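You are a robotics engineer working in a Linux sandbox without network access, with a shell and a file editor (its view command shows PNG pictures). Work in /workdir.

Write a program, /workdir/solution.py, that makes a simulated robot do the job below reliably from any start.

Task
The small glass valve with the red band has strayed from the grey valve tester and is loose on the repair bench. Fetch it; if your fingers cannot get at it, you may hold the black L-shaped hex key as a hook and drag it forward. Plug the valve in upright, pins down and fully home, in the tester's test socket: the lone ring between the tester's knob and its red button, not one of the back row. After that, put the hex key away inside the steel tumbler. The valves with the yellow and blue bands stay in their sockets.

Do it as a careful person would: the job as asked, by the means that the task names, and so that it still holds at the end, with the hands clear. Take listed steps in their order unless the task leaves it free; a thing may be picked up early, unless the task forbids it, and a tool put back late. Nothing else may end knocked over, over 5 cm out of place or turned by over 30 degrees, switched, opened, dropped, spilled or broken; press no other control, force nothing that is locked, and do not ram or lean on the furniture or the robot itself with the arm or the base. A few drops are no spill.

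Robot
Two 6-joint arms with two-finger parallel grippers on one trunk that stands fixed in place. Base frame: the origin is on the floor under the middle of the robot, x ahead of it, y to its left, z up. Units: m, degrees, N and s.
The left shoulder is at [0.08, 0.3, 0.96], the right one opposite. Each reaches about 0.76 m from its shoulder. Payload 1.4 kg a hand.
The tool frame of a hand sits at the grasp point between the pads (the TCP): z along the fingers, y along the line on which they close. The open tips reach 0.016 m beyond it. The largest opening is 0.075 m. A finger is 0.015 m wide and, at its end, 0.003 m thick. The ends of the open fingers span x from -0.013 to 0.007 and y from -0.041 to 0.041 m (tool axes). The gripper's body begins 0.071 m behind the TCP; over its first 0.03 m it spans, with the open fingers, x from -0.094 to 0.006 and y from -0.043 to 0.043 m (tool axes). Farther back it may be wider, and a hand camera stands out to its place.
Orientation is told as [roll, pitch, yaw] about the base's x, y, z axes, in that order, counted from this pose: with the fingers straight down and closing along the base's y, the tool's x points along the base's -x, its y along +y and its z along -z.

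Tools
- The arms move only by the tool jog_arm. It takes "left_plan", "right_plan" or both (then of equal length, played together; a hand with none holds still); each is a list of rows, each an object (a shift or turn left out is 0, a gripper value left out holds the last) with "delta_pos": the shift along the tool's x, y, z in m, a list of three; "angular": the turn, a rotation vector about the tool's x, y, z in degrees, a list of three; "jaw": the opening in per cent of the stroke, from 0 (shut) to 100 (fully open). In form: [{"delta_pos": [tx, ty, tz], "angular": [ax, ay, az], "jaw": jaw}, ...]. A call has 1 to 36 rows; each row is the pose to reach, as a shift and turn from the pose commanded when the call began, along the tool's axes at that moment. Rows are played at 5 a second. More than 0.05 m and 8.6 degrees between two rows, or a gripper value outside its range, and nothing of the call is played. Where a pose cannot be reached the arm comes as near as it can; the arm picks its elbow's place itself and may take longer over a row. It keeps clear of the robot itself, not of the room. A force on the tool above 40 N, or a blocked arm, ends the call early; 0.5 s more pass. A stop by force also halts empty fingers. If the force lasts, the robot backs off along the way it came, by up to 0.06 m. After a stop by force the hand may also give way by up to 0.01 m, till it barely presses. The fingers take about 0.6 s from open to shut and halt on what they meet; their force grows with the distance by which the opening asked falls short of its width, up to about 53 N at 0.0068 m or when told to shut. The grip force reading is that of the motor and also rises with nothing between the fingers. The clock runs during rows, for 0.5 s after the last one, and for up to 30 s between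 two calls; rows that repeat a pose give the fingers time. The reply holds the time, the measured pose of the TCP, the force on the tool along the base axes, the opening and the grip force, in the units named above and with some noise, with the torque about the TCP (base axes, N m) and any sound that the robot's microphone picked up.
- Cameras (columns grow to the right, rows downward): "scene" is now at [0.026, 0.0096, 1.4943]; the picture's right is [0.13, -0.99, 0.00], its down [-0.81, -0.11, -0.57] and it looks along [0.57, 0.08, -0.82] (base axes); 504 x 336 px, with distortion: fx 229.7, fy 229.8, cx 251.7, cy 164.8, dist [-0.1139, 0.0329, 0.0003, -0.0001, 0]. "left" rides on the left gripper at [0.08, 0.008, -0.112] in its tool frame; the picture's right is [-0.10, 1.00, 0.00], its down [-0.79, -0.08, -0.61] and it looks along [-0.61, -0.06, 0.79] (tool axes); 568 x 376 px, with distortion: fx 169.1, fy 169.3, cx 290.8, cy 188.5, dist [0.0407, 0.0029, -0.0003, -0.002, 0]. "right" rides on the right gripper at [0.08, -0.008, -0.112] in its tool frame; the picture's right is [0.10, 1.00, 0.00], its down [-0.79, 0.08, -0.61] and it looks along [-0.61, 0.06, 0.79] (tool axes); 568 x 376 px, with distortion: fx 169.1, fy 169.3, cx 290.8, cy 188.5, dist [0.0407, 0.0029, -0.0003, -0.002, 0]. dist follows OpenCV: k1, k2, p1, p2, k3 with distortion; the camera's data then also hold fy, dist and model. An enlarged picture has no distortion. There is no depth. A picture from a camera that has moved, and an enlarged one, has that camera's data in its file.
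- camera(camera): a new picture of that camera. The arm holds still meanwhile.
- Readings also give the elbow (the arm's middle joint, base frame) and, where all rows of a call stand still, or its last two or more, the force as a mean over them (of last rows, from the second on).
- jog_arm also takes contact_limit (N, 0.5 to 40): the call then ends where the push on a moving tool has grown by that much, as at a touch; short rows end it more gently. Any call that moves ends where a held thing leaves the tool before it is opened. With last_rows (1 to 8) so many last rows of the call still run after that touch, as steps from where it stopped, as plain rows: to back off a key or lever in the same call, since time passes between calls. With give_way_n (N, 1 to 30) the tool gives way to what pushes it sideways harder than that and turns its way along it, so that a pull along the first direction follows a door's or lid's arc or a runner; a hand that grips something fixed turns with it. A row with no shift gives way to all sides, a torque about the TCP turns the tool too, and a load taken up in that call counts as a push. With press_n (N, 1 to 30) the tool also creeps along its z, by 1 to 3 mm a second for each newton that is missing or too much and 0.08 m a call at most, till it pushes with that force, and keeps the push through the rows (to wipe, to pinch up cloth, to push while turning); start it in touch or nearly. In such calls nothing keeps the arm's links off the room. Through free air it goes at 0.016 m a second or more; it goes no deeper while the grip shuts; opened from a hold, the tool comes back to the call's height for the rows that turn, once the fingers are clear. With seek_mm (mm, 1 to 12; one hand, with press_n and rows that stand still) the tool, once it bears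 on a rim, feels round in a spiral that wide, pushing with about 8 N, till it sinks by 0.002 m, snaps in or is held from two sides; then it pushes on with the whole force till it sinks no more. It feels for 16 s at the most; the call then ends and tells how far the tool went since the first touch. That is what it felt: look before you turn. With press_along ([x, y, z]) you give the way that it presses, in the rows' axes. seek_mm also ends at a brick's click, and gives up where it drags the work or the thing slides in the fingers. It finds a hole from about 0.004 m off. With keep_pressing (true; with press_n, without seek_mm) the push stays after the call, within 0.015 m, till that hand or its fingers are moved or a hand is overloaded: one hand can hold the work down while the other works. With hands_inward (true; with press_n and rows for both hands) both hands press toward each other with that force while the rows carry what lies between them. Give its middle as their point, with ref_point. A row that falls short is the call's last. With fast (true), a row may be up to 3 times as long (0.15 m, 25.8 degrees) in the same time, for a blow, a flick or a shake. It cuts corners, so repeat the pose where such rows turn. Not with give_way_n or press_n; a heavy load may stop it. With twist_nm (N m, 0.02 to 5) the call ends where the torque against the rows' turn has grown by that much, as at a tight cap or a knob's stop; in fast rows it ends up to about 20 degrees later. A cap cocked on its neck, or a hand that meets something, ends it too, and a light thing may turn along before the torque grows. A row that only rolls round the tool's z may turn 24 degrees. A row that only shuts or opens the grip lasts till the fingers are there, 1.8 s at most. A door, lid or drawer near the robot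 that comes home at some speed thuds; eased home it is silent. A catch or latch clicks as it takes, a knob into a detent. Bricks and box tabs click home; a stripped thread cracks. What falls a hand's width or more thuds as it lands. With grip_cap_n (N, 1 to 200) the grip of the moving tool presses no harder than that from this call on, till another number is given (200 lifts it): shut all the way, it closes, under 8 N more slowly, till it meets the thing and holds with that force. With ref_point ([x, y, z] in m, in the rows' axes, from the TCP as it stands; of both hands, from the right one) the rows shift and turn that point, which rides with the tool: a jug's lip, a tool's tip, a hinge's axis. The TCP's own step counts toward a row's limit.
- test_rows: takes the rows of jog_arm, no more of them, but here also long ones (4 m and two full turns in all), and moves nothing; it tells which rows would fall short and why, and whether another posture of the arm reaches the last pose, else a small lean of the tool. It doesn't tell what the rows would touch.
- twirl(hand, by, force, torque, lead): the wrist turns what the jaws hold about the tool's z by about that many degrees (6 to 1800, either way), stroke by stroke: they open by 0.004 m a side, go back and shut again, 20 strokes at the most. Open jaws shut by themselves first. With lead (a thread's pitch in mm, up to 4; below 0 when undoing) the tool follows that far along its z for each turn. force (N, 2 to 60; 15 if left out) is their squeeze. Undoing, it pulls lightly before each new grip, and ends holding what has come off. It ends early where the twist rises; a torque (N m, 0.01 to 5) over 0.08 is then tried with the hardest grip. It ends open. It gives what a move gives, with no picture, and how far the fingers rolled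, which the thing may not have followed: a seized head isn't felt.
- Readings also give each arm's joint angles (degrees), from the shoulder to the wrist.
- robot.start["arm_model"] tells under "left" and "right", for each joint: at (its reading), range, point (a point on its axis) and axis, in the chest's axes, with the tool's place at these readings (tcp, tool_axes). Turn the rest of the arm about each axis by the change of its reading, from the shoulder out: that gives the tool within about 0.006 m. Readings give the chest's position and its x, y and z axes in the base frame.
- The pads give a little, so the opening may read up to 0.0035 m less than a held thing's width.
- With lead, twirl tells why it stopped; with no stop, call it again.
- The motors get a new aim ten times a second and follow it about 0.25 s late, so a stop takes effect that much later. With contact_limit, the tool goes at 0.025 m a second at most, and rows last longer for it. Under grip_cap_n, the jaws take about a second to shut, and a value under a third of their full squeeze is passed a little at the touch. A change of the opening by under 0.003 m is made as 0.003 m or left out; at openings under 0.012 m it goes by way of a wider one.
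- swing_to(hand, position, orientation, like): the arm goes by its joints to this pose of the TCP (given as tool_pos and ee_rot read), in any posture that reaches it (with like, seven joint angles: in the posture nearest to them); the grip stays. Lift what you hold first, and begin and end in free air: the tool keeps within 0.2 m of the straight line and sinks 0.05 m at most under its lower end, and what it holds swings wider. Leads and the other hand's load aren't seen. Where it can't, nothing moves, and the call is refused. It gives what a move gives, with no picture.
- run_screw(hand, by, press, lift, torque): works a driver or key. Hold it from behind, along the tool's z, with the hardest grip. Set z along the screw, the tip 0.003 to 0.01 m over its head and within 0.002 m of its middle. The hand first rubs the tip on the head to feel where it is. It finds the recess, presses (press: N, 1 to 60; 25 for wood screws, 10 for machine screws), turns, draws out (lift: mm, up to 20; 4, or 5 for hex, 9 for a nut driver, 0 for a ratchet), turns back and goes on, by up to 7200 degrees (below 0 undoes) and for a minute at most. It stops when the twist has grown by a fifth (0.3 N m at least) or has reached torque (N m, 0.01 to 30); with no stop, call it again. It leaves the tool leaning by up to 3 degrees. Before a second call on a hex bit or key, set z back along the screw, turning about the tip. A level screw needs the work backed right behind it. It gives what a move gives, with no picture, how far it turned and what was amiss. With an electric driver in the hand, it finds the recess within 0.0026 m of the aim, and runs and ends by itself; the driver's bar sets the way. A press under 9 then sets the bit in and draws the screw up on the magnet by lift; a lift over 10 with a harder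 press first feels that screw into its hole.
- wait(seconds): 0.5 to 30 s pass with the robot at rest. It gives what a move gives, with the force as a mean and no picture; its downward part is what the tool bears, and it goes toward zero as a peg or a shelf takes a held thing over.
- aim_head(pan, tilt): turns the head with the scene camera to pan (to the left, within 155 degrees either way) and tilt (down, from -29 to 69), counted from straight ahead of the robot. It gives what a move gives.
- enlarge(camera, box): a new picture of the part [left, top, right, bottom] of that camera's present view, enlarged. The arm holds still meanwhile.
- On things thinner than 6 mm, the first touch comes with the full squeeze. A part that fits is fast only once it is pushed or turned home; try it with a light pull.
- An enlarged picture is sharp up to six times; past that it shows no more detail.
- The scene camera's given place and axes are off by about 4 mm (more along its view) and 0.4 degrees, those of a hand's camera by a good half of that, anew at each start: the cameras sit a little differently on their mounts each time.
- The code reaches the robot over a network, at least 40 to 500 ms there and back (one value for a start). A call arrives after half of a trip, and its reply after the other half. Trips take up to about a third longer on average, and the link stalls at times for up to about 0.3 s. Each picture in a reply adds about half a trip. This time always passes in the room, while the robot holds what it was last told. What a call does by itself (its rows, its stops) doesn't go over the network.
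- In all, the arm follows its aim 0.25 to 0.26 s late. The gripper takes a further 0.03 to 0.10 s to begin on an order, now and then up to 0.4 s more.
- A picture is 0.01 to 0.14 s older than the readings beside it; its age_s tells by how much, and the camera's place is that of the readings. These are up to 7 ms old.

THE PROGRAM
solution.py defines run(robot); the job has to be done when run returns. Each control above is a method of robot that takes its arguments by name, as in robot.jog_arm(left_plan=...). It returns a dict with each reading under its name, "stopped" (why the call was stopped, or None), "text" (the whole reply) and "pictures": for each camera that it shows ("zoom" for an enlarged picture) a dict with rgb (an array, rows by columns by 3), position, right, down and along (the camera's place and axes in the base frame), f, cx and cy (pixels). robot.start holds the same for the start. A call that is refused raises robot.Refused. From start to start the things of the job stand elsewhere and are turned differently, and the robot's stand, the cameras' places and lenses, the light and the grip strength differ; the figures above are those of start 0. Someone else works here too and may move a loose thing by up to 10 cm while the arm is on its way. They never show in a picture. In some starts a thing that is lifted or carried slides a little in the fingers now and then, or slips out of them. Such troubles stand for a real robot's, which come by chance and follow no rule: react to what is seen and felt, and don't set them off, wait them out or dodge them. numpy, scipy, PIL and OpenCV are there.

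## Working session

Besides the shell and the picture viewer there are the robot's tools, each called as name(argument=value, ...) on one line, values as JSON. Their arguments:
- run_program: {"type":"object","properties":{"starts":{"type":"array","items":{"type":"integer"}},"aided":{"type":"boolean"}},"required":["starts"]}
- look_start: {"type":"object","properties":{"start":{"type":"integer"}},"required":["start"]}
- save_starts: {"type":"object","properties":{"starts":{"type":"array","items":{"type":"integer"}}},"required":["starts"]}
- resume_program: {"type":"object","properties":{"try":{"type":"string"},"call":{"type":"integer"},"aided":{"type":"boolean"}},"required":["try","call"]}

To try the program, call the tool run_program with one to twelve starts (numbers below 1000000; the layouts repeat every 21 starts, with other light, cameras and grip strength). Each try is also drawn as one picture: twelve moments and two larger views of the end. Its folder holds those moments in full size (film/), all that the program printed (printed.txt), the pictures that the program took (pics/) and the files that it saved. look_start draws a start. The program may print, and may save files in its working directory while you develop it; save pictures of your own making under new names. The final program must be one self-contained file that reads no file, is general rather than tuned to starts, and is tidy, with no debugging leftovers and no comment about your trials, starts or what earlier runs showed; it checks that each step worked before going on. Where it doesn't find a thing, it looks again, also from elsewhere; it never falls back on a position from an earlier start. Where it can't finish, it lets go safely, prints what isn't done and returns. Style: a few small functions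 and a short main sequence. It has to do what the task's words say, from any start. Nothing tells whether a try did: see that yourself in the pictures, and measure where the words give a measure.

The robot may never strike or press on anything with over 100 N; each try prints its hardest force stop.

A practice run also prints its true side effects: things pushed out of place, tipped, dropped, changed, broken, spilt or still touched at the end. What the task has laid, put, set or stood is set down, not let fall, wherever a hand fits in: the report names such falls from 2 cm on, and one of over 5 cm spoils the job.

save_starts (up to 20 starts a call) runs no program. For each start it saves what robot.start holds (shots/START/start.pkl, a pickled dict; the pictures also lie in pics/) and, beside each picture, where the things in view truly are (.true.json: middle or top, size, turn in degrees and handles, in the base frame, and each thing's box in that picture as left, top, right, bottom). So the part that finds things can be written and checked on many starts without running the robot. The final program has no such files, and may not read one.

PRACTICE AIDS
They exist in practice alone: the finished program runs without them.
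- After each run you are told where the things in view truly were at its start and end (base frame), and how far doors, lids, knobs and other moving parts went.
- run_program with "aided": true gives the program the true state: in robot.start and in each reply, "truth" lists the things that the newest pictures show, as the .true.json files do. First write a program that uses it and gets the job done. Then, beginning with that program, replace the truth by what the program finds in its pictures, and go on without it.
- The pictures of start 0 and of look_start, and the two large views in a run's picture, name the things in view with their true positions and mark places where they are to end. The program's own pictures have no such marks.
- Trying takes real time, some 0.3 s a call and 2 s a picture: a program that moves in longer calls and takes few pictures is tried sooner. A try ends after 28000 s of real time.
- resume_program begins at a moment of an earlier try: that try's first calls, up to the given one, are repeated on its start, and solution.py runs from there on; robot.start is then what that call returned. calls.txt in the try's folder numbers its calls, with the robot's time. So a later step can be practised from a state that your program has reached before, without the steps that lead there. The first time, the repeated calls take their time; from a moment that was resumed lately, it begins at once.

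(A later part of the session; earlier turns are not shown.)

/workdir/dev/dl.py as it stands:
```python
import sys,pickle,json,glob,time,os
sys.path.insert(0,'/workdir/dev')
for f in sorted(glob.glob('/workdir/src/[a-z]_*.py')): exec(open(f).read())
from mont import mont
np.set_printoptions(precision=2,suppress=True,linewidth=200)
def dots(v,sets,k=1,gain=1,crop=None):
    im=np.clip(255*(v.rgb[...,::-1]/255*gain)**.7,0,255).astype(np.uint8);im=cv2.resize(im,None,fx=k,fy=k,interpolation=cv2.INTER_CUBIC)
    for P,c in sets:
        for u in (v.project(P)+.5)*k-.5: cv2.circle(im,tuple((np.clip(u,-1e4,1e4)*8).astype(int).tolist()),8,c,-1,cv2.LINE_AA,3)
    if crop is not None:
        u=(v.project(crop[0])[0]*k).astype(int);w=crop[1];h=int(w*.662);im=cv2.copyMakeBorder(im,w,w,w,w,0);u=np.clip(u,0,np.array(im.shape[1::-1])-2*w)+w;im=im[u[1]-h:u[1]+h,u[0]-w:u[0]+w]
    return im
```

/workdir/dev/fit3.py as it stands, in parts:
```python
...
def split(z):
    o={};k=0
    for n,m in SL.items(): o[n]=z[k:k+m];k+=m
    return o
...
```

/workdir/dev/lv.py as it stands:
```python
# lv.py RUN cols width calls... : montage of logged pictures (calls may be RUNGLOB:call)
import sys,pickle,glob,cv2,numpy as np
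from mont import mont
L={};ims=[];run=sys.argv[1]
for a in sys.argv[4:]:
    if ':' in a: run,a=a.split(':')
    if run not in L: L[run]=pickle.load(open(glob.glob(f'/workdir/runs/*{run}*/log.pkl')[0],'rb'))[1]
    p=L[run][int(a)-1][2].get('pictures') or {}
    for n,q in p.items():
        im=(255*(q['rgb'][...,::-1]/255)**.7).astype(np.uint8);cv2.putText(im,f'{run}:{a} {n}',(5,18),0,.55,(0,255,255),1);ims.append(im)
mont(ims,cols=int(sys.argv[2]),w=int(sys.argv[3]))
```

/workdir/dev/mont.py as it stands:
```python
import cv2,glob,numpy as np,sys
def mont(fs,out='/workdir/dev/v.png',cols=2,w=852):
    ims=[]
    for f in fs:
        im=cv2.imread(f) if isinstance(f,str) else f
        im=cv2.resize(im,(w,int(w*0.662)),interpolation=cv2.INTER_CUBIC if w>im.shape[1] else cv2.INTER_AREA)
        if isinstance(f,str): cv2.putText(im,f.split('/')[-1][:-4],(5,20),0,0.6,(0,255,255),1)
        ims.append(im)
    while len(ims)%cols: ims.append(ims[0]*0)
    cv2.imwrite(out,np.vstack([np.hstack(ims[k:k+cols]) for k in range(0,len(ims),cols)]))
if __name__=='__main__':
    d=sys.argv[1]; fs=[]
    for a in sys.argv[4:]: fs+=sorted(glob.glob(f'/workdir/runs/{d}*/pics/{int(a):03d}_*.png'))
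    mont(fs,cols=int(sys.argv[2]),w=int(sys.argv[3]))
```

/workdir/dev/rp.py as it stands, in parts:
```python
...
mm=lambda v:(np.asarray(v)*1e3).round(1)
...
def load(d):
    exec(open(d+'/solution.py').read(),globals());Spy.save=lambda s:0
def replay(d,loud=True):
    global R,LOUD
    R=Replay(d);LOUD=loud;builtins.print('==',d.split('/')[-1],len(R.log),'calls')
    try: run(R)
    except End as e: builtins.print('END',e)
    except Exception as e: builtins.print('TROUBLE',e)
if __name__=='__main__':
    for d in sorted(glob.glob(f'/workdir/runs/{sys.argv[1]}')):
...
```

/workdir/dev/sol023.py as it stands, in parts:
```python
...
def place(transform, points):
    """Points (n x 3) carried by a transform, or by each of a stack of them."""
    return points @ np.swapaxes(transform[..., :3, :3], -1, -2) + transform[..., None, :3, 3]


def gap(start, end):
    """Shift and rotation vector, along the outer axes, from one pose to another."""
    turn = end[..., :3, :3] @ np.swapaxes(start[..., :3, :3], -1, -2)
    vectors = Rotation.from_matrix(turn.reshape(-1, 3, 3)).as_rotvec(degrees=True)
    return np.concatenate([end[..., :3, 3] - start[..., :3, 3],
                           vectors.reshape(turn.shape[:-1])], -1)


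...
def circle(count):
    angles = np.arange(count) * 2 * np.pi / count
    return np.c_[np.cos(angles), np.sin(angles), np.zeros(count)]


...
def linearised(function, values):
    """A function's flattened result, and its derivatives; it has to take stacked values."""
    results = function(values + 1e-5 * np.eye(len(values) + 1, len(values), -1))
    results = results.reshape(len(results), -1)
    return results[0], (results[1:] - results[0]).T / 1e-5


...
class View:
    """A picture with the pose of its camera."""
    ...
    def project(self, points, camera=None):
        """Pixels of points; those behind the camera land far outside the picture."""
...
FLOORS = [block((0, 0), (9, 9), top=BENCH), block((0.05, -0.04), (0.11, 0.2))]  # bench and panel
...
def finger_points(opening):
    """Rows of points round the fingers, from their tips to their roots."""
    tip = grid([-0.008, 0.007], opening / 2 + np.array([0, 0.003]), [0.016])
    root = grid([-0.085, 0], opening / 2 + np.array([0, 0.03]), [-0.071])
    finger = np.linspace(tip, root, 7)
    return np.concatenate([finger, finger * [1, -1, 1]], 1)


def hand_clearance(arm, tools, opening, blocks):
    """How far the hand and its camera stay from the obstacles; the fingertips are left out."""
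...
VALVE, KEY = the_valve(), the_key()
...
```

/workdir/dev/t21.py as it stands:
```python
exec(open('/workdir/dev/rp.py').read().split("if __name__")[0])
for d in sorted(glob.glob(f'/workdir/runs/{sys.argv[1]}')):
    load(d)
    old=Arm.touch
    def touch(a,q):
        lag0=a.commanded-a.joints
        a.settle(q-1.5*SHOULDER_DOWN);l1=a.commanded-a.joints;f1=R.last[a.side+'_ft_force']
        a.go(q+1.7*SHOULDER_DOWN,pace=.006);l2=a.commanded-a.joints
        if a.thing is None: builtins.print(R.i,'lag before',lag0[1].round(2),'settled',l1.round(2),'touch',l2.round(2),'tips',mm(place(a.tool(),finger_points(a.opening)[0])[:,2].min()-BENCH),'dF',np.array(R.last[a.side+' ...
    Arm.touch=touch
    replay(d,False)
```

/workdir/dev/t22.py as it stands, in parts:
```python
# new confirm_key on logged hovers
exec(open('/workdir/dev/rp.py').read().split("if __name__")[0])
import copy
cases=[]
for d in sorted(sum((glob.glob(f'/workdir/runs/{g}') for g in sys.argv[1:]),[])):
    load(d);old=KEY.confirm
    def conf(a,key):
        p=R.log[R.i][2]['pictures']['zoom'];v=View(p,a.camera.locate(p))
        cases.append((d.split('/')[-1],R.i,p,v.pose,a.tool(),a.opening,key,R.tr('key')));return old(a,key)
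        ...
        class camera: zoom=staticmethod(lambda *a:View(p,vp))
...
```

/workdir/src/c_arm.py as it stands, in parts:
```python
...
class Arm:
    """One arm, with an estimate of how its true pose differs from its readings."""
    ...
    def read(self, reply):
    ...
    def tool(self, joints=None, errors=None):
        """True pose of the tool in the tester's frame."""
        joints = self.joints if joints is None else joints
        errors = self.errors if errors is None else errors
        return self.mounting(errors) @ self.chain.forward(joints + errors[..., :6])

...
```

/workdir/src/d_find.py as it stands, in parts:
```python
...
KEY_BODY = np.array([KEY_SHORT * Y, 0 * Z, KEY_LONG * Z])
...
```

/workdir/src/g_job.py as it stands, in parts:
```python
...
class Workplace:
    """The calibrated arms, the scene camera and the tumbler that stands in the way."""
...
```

```bash
cd /workdir && python3 dev/rp.py '027_start3[47]' 2>&1 | grep -v -E "^[0-9]+ (tum|body|push|measured|  moved valve) " | cut -c1-150
```

```text
== 027_start34 145 calls
13 plan valve left hold 15 None
25 cal left None [ 0.3 -0.9  0.9  0.3  2.  -3.3  0.3 -0.2 -0. ] [ 6. -6. -2.]
29 confirm valve [ 74.4 260.5 -37. ]
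35 grip 19.9 [ 74.4 261.1 -37. ]
36 grip 19.9 [ 79.9 259.3   9.1]
39 grip 19.9 [-0.5  0.6 45.6]
44 grip 19.9 [-1.2  0.6 41.6]
51 touch [0.1 0.2 0.5] tips 102.4
53 !  snap
54 ! stopped in row 13 (left hand): the arm was blocked None
66 key 1.20 [-108.  109.  -68.] [-107  107  -68] yaw-64 tilt0
67 key 1.20 [-108.  109.  -68.] [-107  107  -68] yaw-64 tilt0
67 plan key right hold 29 None
79 cal right None [ 0.4  0.2  0.3  1.9 -0.2  3.6 -0.2 -0.7  0. ] [13. -5. -2.]
83 confirm key [-106.3  109.8  -67.5]
87 touch [-3.6  2.6  4.1] tips 1.3
88   moved key [-100  113  -68] yaw-61 tilt0
Trying again, as the key is not in the fingers.
90   moved key [-95 117 -68] yaw-66 tilt0
93 key 1.20 [-95. 119. -68.] [-95 117 -68] yaw-66 tilt0
94 key 1.20 [-95. 120. -68.] [-95 117 -68] yaw-66 tilt0
94 plan key left hold 70 [-72.7 281.6]
98 confirm key [-95.  121.5 -67.5]
102 touch [-0.8  0.5 -3. ] tips -3.1
103 grip 4.6 [-95.2 121.4 -67.6]
104   moved key [-95 116 -42] yaw-67 tilt2
104 grip 4.6 [-94.9 119.7 -41. ]
105   moved key [-102  249  -42] yaw60 tilt4
106   moved key [-105  249  -61] yaw60 tilt2
107   moved key [-107  250  -67] yaw60 tilt0
107 touch [-0.   0.1  0.7] tips -2.2
112 key 1.20 [-111.  249.  -68.] [-107  250  -68] yaw60 tilt0
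113 key 1.20 [-112.  248.  -68.] [-107  250  -68] yaw60 tilt0
113 plan key left hold 16 None
118 confirm key [-110.9  248.7  -67.5]
122 touch [-0.5  0.3 -2. ] tips -2.0
123 grip 4.2 [-111.9  249.2  -67.4]
124   moved key [-103  247  -40] yaw60 tilt3
124 grip 4.2 [-105.3  245.1  -39.5]
125   moved key [-111 -113  125] yaw-42 tilt102
126   moved key [-112 -116  115] yaw-43 tilt101
126 grip 4.2 [-112.5 -114.   119.7]
130   moved key [-115 -113  -10] yaw120 tilt90
133   moved key [-113 -110  -18] yaw-135 tilt90
134   moved key [-106 -108  -18] yaw-151 tilt86
139 key 0.70 [-17. 328. -68.] [-106 -108  -18] yaw-151 tilt86
142 key 0.71 [-17. 329. -68.] [-106 -108  -18] yaw-151 tilt86
== 027_start37 137 calls
13 plan valve left hold 15 None
25 cal left None [-0.4 -0.8 -0.2 -4.1 -0.4 -4.2  0.5  0.1  0.1] [-18. -12.  -9.]
29 confirm valve [ 73.4 260.4 -37. ]
35 grip 19.5 [ 71.9 246.2 -37. ]
36 grip 19.5 [ 78.2 257.6   8.5]
Trying again, as the left hand has no room there with the valve.
39 touch [ 1.4 -1.7 -1.6] tips 97.0
47 band 0.69 [-28.9 133.4  33. ] [0. 0. 1.] [-30 133  33] yaw-16 tilt0
47 plan valve left hold 16 None
51 confirm valve [-28.9 133.4  33. ]
57 grip 19.2 [-28.8 133.6  33. ]
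58 grip 19.2 [-28.5 133.7  73.7]
61 grip 19.2 [-1.2  0.9 45.9]
67 grip 19.2 [-1.   0.  44.4]
74 touch [-0.2  0.  -0.4] tips 98.1
75 !  snap
87 key 1.20 [-78. 338. -68.] [-77 339 -68] yaw-119 tilt0
88 key 1.20 [-80. 338. -68.] [-77 339 -68] yaw-119 tilt0
88 plan key left hold 34 None
93 confirm key [-77.6 337.  -67.5]
94   moved key [-99 284 -67] yaw-118 tilt0
95   moved key [-108  261  -68] yaw-118 tilt0
97 touch [-0.1  0.   0.8] tips 0.7
Trying again, as the key is not in the fingers.
104 key 1.20 [-110.  260.  -68.] [-108  261  -68] yaw-118 tilt0
105 key 1.20 [-111.  260.  -68.] [-108  261  -68] yaw-118 tilt0
105 plan key left hold 34 None
110 confirm key [-110.2  262.5  -67.5]
114 touch [0.5 0.  0.4] tips 0.4
115   moved key [-113  264  -67] yaw-121 tilt0
115 grip 4.7 [-112.1  263.6  -67.7]
116   moved key [-106  260  -42] yaw-121 tilt4
116 grip 4.7 [-104.7  260.   -41.9]
117   moved key [-88 -39 118] yaw-84 tilt89
118   moved key [-92 -42 121] yaw-83 tilt89
118 grip 4.7 [-88.6 -44.5 119.8]
122   moved key [-94 -41  -1] yaw-41 tilt78
125   moved key [-71 -42 -21] yaw-43 tilt69
134 key 0.65 [-18. 271. -68.] [-71 -42 -21] yaw-43 tilt69
```

```bash
cd /workdir && python3 dev/t21.py '027*' | grep -v -E "^(Trying|Not)" | cut -c1-170; python3 dev/lv.py 027_start31 3 500 68 69 027_start34:82 83 027_start37:29 93; ls runs/027_start37 runs/027_start37/film
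```

```text
== 027_start12 91 calls
67 lag before 0.6 settled [-0.05 -0.16  0.12 -0.36  0.1  -0.15] touch [-0.03  1.31  0.64 -0.56  0.08 -0.09] tips -0.4 dF [-3.3  0.3  3.5]
== 027_start29 100 calls
74 lag before 0.78 settled [-0.05  0.11 -0.63  0.35  0.06  0.12] touch [-0.05  1.15  0.88 -0.86  0.01  0.05] tips -1.2 dF [-0.4 -0.8  4.9]
== 027_start31 139 calls
78 lag before 0.38 settled [ 0.03 -0.05 -0.12  0.27  0.05 -0.1 ] touch [ 0.05  0.67 -0.24  0.44 -0.01 -0.08] tips -8.9 dF [-3.2 -0.2  1.4]
98 lag before 1.27 settled [ 0.08 -0.35  0.14 -0.12  0.06 -0.17] touch [-0.02  0.79 -0.23  0.33 -0.26 -0.17] tips -8.2 dF [-0.6  1.3  1.8]
118 lag before 0.87 settled [-0.04  0.04 -0.27 -0.05 -0.1   0.04] touch [ 0.07  0.82 -0.34  0.2   0.02  0.1 ] tips -8.9 dF [-3.  -0.8  0. ]
138 lag before 0.9 settled [ 0.14  0.02  0.18 -0.31 -0.02 -0.02] touch [ 0.08  0.77 -0.14 -0.07 -0.03 -0.07] tips -8.7 dF [-3.4 -1.3  2.1]
== 027_start34 145 calls
87 lag before 1.55 settled [-0.33  0.26 -0.89  0.02  0.26 -0.39] touch [-0.35  2.74 -1.15  0.29  0.23 -0.3 ] tips 1.3 dF [-9.1 -4.6  2.8]
102 lag before 0.24 settled [-0.    0.03  0.15 -0.22 -0.34 -0.24] touch [ 0.03  1.36 -0.04  0.01  0.02 -0.04] tips -3.1 dF [-0.9  1.5  4.1]
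122 lag before 0.75 settled [ 0.   -0.17 -0.11 -0.    0.01 -0.09] touch [-0.11  1.4  -0.07  0.06 -0.36 -0.09] tips -2.0 dF [-1.5  0.6  3.5]
== 027_start36 97 calls
74 lag before 1.03 settled [-0.11 -0.02  0.2  -0.28 -0.12  0.12] touch [-0.08  1.2   0.12 -0.02 -0.05  0.04] tips -3.1 dF [-0.2 -1.4  3.8]
== 027_start37 137 calls
97 lag before 0.8 settled [ 0.02 -0.1  -0.14  0.11  0.1   0.19] touch [-0.02  1.45  0.66 -0.77 -0.08 -0.01] tips 0.7 dF [-3.2  0.   5.1]
114 lag before -0.48 settled [ 0.03 -0.03 -0.15  0.18  0.05  0.02] touch [ 0.    1.47  0.51 -0.46 -0.07  0.01] tips 0.4 dF [-1.7  1.4  4.1]
== 027_start40 127 calls
102 lag before -1.01 settled [ 0.05 -0.   -0.12 -0.03  0.12  0.04] touch [ 0.01  1.83  0.14 -0.24 -0.17 -0.02] tips 1.8 dF [-6.   5.3  3.5]
== 027_start44 98 calls
78 lag before 0.42 settled [ 0.01 -0.1   0.14 -0.01 -0.07  0.05] touch [-0.01  1.66  0.38 -0.34 -0.1   0.13] tips 1.1 dF [-1.4 -2.5  4.4]
runs/027_start37:
calls.txt
film
film.png
log.pkl
pics
printed.txt
solution.py

runs/027_start37/film:
00_0s.png
01_12s.png
02_36s.png
03_57s.png
04_79s.png
05_107s.png
06_129s.png
07_157s.png
08_173s.png
09_205s.png
10_257s.png
11_285s.png
```

View /workdir/dev/v.png

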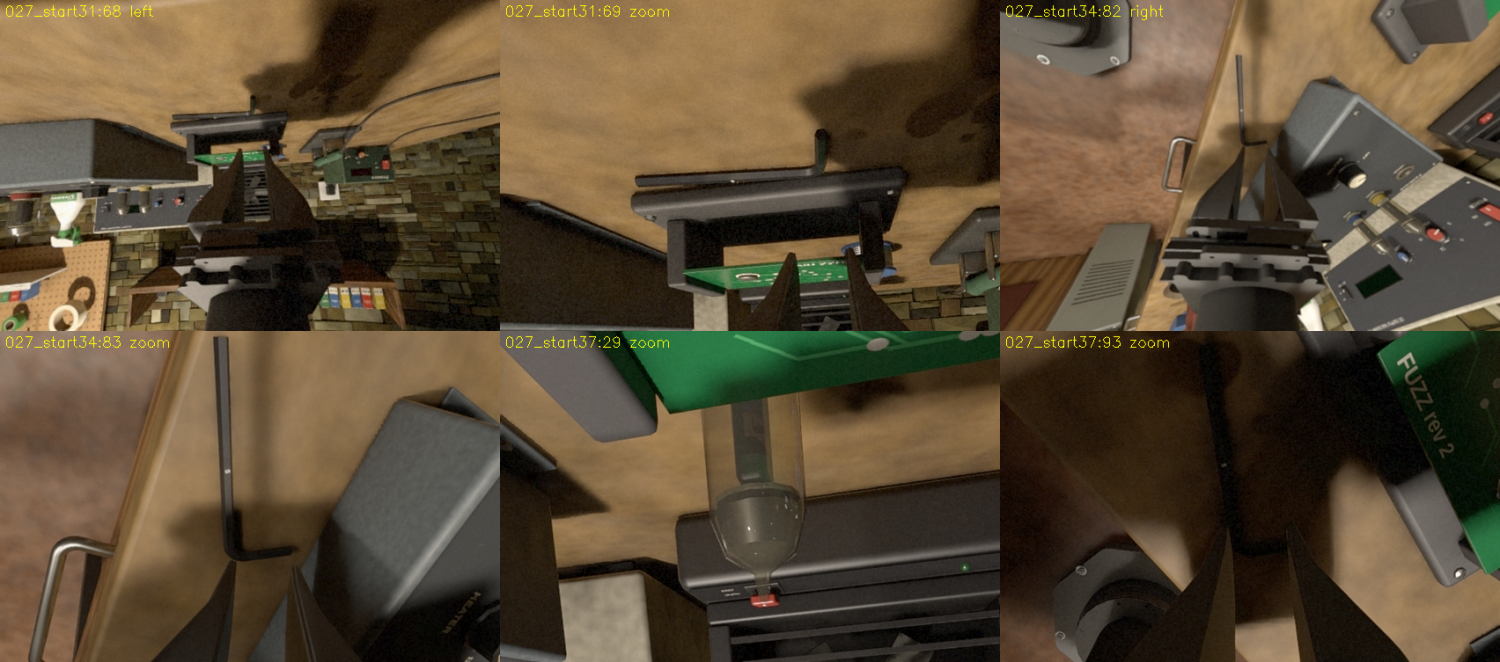

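```bash
cd /workdir && python3 dev/rp.py '027_start31' 2>&1 | grep -v -E "^[0-9]+ (tum|body|  moved) " | awk '$1<62' | cut -c1-150; cat > dev/t23.py <<'E'
# overlay expected key + fingertips on the confirm zoom: t23.py RUN
exec(open('/workdir/dev/rp.py').read().split("if __name__")[0])
from mont import mont
ims=[]
for d in sorted(sum((glob.glob(f'/workdir/runs/{g}') for g in sys.argv[1:]),[])):
    load(d);old=KEY.confirm;done=[]
    def conf(a,key):
        if not done:
            p=R.log[R.i][2]['pictures']['zoom'];v=View(p,a.camera.locate(p));im=(255*(p['rgb'][...,::-1]/255)**.6).astype(np.uint8).copy()
            cv2.polylines(im,[v.project(place(key,KEY_BODY)).astype(np.int32)],False,(0,255,255),1)
            for q in v.project(place(a.tool(),finger_points(a.opening)[:3].reshape(-1,3))): cv2.circle(im,tuple(int(x) for x in q),2,(0,0,255),-1)
            ims.append(im);done.append(1);builtins.print('joints',a.joints.round(0),'errors',a.errors[:9].round(1),mm(a.errors[9:12]),'seen',a.marks_seen,'sd z',mm(np.sqrt((lambda J:J@a.spread@J.T)(linearised(lambda e:a.tool(errors=e)[...,:3,3],a.errors)[1]).diagonal())))
        return old(a,key)
    KEY.confirm=conf;replay(d,False)
mont(ims,cols=2,w=700)
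E
python3 dev/t23.py 027_start31 027_start34 | grep -v -E "^(Trying|Not)"
```

```text
13 plan valve left hold 12 None
25 cal left None [-0.1  2.3 -5.4  7.2  0.3  1.  -1.1  0.6 -0.2] [  5.  -4. -18.]
29 confirm valve [ 73.7 260.4 -37. ]
34 grip 20.0 [ 73.7 260.2 -37. ]
35 grip 20.0 [ 78.  260.7   8.8]
38 grip 19.8 [-0.8 -0.2 43.8]
42 measured [ 5.8  1.8 36.3] [ 0.7 -0.3] exp [-0.8 -0.2 43.8] [ 5  2 36] yaw-22 tilt1
44 grip 19.6 [-1.7  0.6 43.1]
48 measured [-1.9  0.1 42.8] [ 1.  -0.9] exp [-1.7  0.6 43.1] [-2  0 43] yaw-21 tilt1
51 touch [-0.7  0.1 -8.3] tips 93.6
52 !  snap
54 push 14 [ 0.9 -0.8 -7.2]
61 measured [-1.8  0.5 28.8] [-2.1  1.6] exp [-0.  0. 28.] [-1  0 28] yaw-19 tilt1
== 027_start31 139 calls
joints [ -6.  21. 111.  -1.  86.  -6.] errors [-0.7  1.1 -5.9  8.5 -0.8  0.7  0.   0.8 -0.3] [  9.2  -3.8 -25.3] seen [] sd z [2.  1.2 1.8]
== 027_start34 145 calls
joints [33. 52. 53. 56. 92. 98.] errors [ 0.4  0.5  0.3  1.8 -0.3  3.6 -0.2 -0.8  0. ] [11.8 -5.4 -0.6] seen ['knob', 'spare'] sd z [1.2 0.6 1.7]
```

View /workdir/dev/v.png

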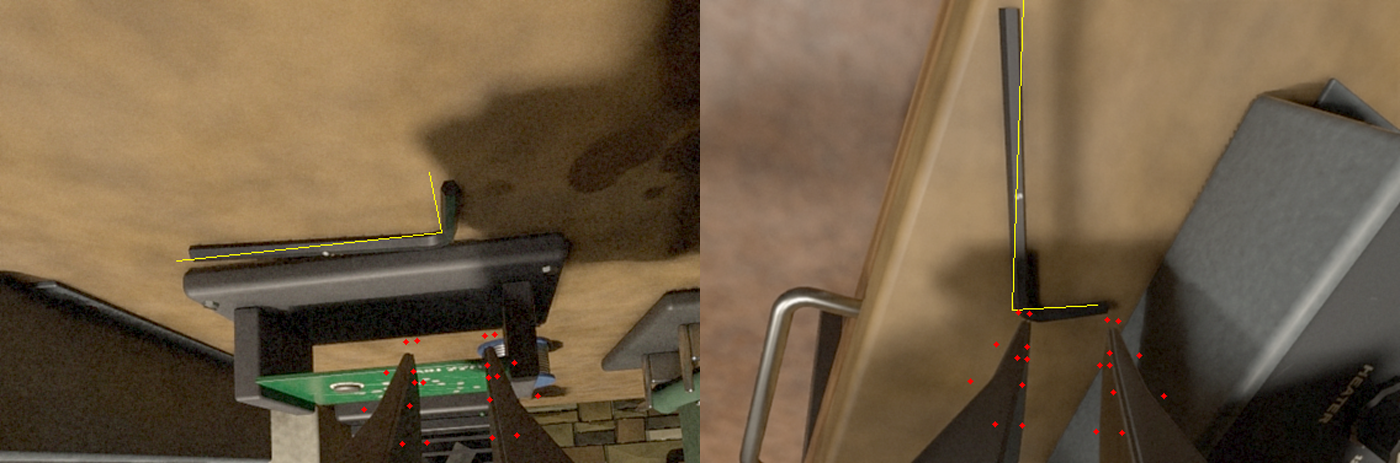

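```bash
cd /workdir && cat > dev/t24.py <<'E'
# room + joint lags through each grasp / lowering
exec(open('/workdir/dev/rp.py').read().split("if __name__")[0])
for d in sorted(sum((glob.glob(f'/workdir/runs/{g}') for g in sys.argv[1:]),[])):
    load(d);W=[];ow=Workplace.blocks
    def blocks(w): W[:]=[ow(w)];return W[0]
    Workplace.blocks=blocks;og=grasp;ol=Arm.lower
    def room(a,tool,op): return mm(hand_clearance(a,tool[None],op,FLOORS+W[0])[0])
    def grasp(a,th,tool,hold):
        i=R.i;oj=Arm.set_jaws
        def sj(a,o):
            builtins.print(' ',d[-9:],i,th.name,a.side,'room',room(a,tool,th.gape),'lag',(a.commanded-a.joints).round(1),'off',mm(gap(tool,a.tool())[:3]),end=' ');oj(a,o)
            builtins.print('shut',mm(gap(tool,a.tool())[:3]),'grip',mm(a.opening))
        Arm.set_jaws=sj
        try: og(a,th,tool,hold)
        finally: Arm.set_jaws=oj
    def lower(a,q):
        ol(a,q)
        if a.thing: builtins.print(' ',d[-9:],R.i,'lower room',room(a,a.tool(q),.021),'lag',(a.commanded-a.joints).round(1),'off',mm(gap(a.tool(q),a.tool())[:3]))
    Arm.lower=lower
    replay(d,False)
E
python3 dev/t24.py '027_start[34]*' 027_start12 | grep -v -E "^(Trying|Not|==)" | cut -c1-170
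```

```text
  7_start12 29 valve left room 10.4 lag [ 0.   0.6  0.1 -0.3  0.1 -0. ] off [0.1 0.1 2.5] shut [0.2 0.2 2.5] grip 20.1
  7_start12 63 key left room 9.2 lag [-0.   1.3  0.6 -0.6  0.1 -0.1] off [ 0.2 -0.6 -0.4] shut [-0.6 -0.7 -0.2] grip 4.3
  7_start12 76 lower room 5.9 lag [-0.2  1.  -0.5 -0.1 -0.2 -0. ] off [-2.2  0.4 -4.1]
  7_start31 29 valve left room 10.4 lag [-0.1  0.7 -0.3 -0.1  0.  -0.1] off [-1.  -0.8  1.2] shut [-0.5 -0.1  0.7] grip 20.0
  7_start31 73 key left room 11.9 lag [ 0.   0.7 -0.2  0.4 -0.  -0.1] off [-1.7  0.2 -8.8] shut [-1.8 -0.3 -9. ] grip 0.0
  7_start31 93 key left room 11.9 lag [-0.   0.8 -0.2  0.3 -0.3 -0.2] off [-1.9  0.3 -8.1] shut [-2.7  0.6 -8.8] grip 0.0
  7_start31 113 key left room 11.9 lag [ 0.1  0.8 -0.3  0.2  0.   0.1] off [-2.9  0.3 -8.8] shut [-2.9  1.5 -8.7] grip 0.0
  7_start31 133 key left room 11.9 lag [ 0.1  0.8 -0.1 -0.1 -0.  -0.1] off [-2.9  0.4 -8.5] shut [-2.6 -0.3 -8.5] grip 0.0
  7_start34 29 valve left room 14.2 lag [ 0.   0.8 -0.1 -0.2 -0.1  0. ] off [-1.3  0.5 -2.9] shut [-0.9  0.7 -2.8] grip 19.9
  7_start34 83 key right room 2.7 lag [-0.3  2.7 -1.1  0.3  0.2 -0.3] off [-3.6  2.6  4.1] shut [-4.3  3.1  0.8] grip 0.0
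  7_start34 98 key left room 11.9 lag [ 0.   1.4 -0.   0.   0.  -0. ] off [-0.8  0.5 -3. ] shut [-0.4  0.5 -2.9] grip 4.6
  7_start34 118 key left room 9.2 lag [-0.1  1.4 -0.1  0.1 -0.4 -0.1] off [-0.5  0.3 -2. ] shut [-0.5  1.  -2. ] grip 4.2
  7_start34 130 lower room 4.3 lag [-0.   0.6 -0.3 -0.   0.2  0. ] off [-1.4  0.4 -0.3]
  7_start36 29 valve left room 10.4 lag [ 0.   1.  -0.3  0.1  0.1 -0.1] off [-1.1  0.  -2. ] shut [-0.6  0.5 -2. ] grip 20.2
  7_start36 70 key left room 14.5 lag [-0.1  1.2  0.1 -0.  -0.   0. ] off [-0.6 -0.4 -3. ] shut [ 1.4 -0.6 -2.9] grip 4.3
  7_start36 83 lower room 5.5 lag [-0.   0.9 -0.3 -0.4  0.2 -0.2] off [-1.5  0.3 -2.4]
  7_start37 29 valve left room 14.2 lag [ 0.   1.2 -0.7  0.5  0.   0.2] off [-0.8  0.6 -0.8] shut [ -2.6 -13.7  -4.6] grip 19.5
  7_start37 51 valve left room 30.9 lag [-0.   0.8 -0.   0.  -0.2 -0.1] off [ 0.1  0.4 -0.9] shut [-0.   0.3 -2. ] grip 19.2
  7_start37 93 key left room 12.1 lag [-0.   1.5  0.7 -0.8 -0.1 -0. ] off [-0.1  0.   0.8] shut [-1.3  1.   0.6] grip 0.0
  7_start37 110 key left room 12.1 lag [ 0.   1.5  0.5 -0.5 -0.1  0. ] off [0.5 0.  0.4] shut [-1.6  1.2  0.4] grip 4.7
  7_start37 122 lower room 4.4 lag [-0.1  0.5  0.  -0.3  0.1  0.1] off [-0.9 -0.4  0.6]
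  7_start40 29 valve left room 11.9 lag [-0.1  1.3 -0.3  0.6  0.1  0. ] off [ 0.6 -1.3  2.1] shut [ 0.7 -1.2  1.6] grip 19.5
  7_start40 64 valve right room 36.7 lag [ 0.1  0.7 -0.  -0.1 -0.1  0. ] off [ 0.1 -1.   2.3] shut [ 0.4 -0.2  2.2] grip 19.5
  7_start40 98 key left room 9.2 lag [ 0.   1.8  0.1 -0.2 -0.2 -0. ] off [0.3 0.3 1.9] shut [0.  1.4 1.9] grip 4.5
  7_start40 111 lower room 4.2 lag [-0.1  1.  -0.3 -0.4  0.1 -0. ] off [-2.1  0.4 -2.1]
  7_start44 29 valve left room 12.0 lag [-0.2  0.8 -0.1  0.1 -0.3 -0.1] off [-0.5 -0.8 -1.1] shut [-0.9  0.2 -1.2] grip 19.5
  7_start44 74 key left room 12.1 lag [-0.   1.7  0.4 -0.3 -0.1  0.1] off [0.6 0.7 1.1] shut [0.6 0.6 1.2] grip 4.3
  7_start44 86 lower room 5.3 lag [-0.1  0.7 -0.4 -0.  -0.1 -0.1] off [-1.3  1.4 -0.6]
```

View /workdir/runs/027_start37/film.png

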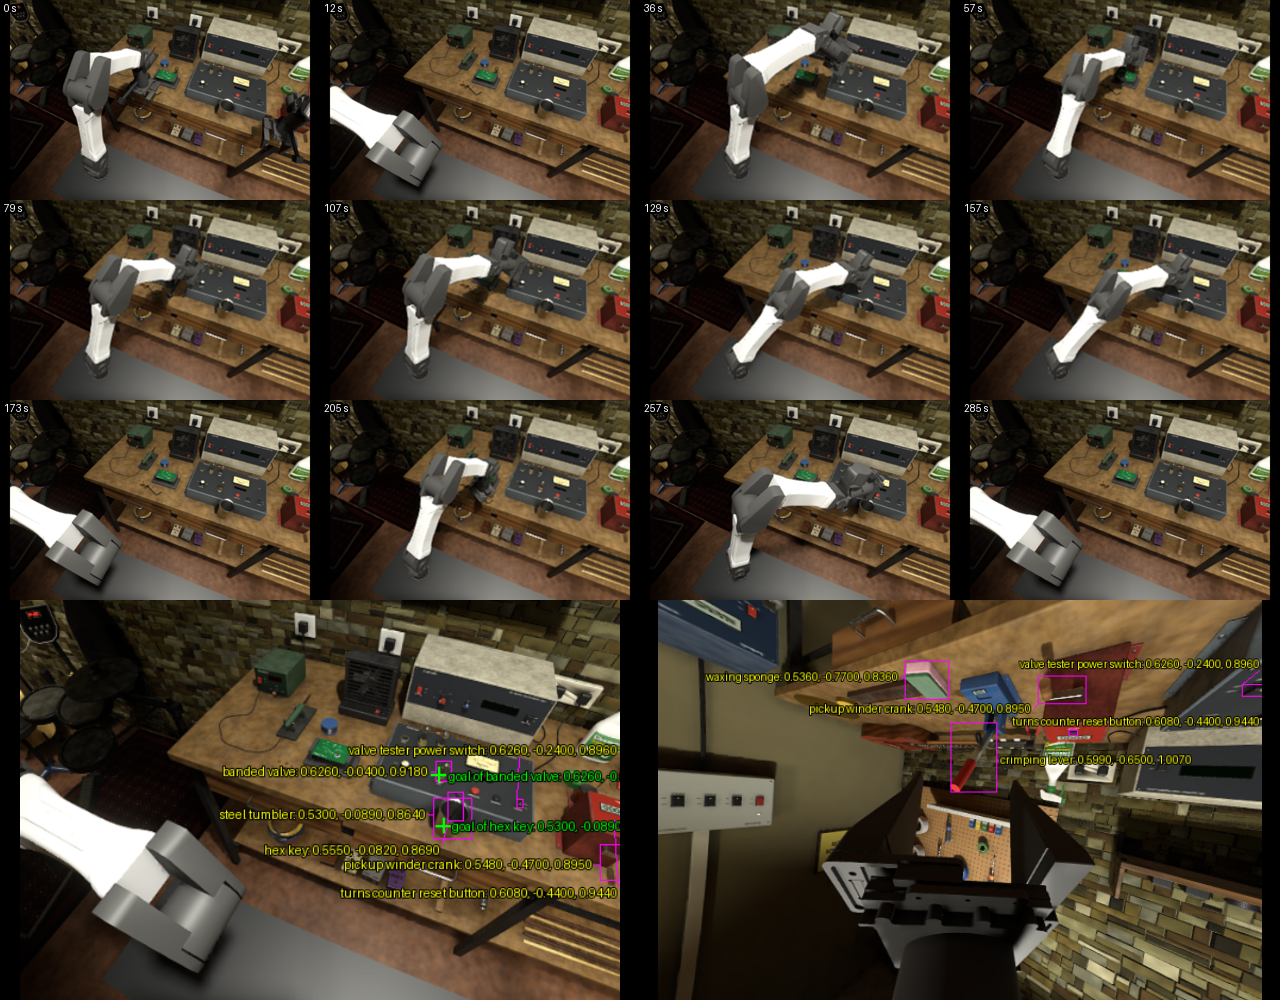

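```bash
cd /workdir && python3 - <<'E'
import pickle,numpy as np
s,log,_=pickle.load(open('runs/027_start37/log.pkl','rb'))
for i in range(28,37):
    n,k,r=log[i]
    v=[(t['centre'],t['tilt']) for t in r.get('truth',[]) if t['name']=='banded valve' and t['centre'][1]>.15]
    print(i+1,n,len(k.get('left_plan',[])),r.get('left_tool_pos'),r.get('left_ee_rot'),r.get('left_ft_force'),r.get('left_gripper_width'),r.get('left_joint angles'),v,r.get('heard'))
E
python3 dev/lv.py 027_start37 3 500 28 130 131 132
```

```text
29 enlarge 0 None None None None None [([0.7, 0.22, 0.853], 0)] None
30 jog_arm 2 [0.701, 0.2194, 0.9124] [-5.8, -53.4, 0.8] [-5.6, 0.7, -0.4] 0.055 [7.0, 52.1, 0.0, 58.9, 15.3, 90.5, 4.6] [([0.7, 0.22, 0.853], 0)] None
31 jog_arm 4 [0.6983, 0.2199, 0.8821] [-5.2, -50.9, 0.4] [-3.6, 0.8, 0.8] 0.055 [7.0, 54.8, 0.0, 59.2, 14.9, 90.5, 4.7] [([0.7, 0.22, 0.853], 0)] None
32 jog_arm 17 [0.6982, 0.2207, 0.8763] [-4.8, -50.3, 0.1] [2.8, -0.1, 0.5] 0.055 [6.9, 55.5, 0.0, 58.7, 15.3, 90.7, 4.5] [([0.7, 0.22, 0.853], 0)] None
33 jog_arm 5 [0.6949, 0.2211, 0.8574] [-4.5, -48.7, -0.1] [-2.6, 1.0, 0.9] 0.055 [6.9, 57.1, 0.0, 59.2, 14.9, 90.6, 4.5] [([0.7, 0.22, 0.853], 0)] None
34 jog_arm 2 [0.6939, 0.2217, 0.8521] [-4.5, -48.3, -0.1] [-1.5, 0.0, 1.0] 0.055 [6.9, 57.4, 0.0, 59.6, 14.6, 90.6, 4.5] [([0.7, 0.22, 0.853], 0)] None
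35 jog_arm 4 [0.6919, 0.2077, 0.8485] [-6.2, -47.8, -0.3] [-3.0, -1.9, 0.6] 0.0195 [7.8, 57.9, 0.0, 59.3, 14.7, 89.3, 5.0] [([0.7, 0.204, 0.853], 2)] None
36 jog_arm 6 [0.6987, 0.2186, 0.8924] [-5.8, -51.6, 0.9] [-0.6, 0.3, -1.7] 0.0195 [7.0, 53.8, 0.0, 59.1, 15.2, 90.4, 4.9] [([0.706, 0.217, 0.899], 3)] None
37 jog_arm 8 [0.5871, 0.1025, 0.9525] [-5.8, -51.4, -16.7] [0.8, 0.2, 1.7] 0.0195 [19.3, 30.8, 0.0, 84.5, 13.1, 86.3, 1.7] [] None
```

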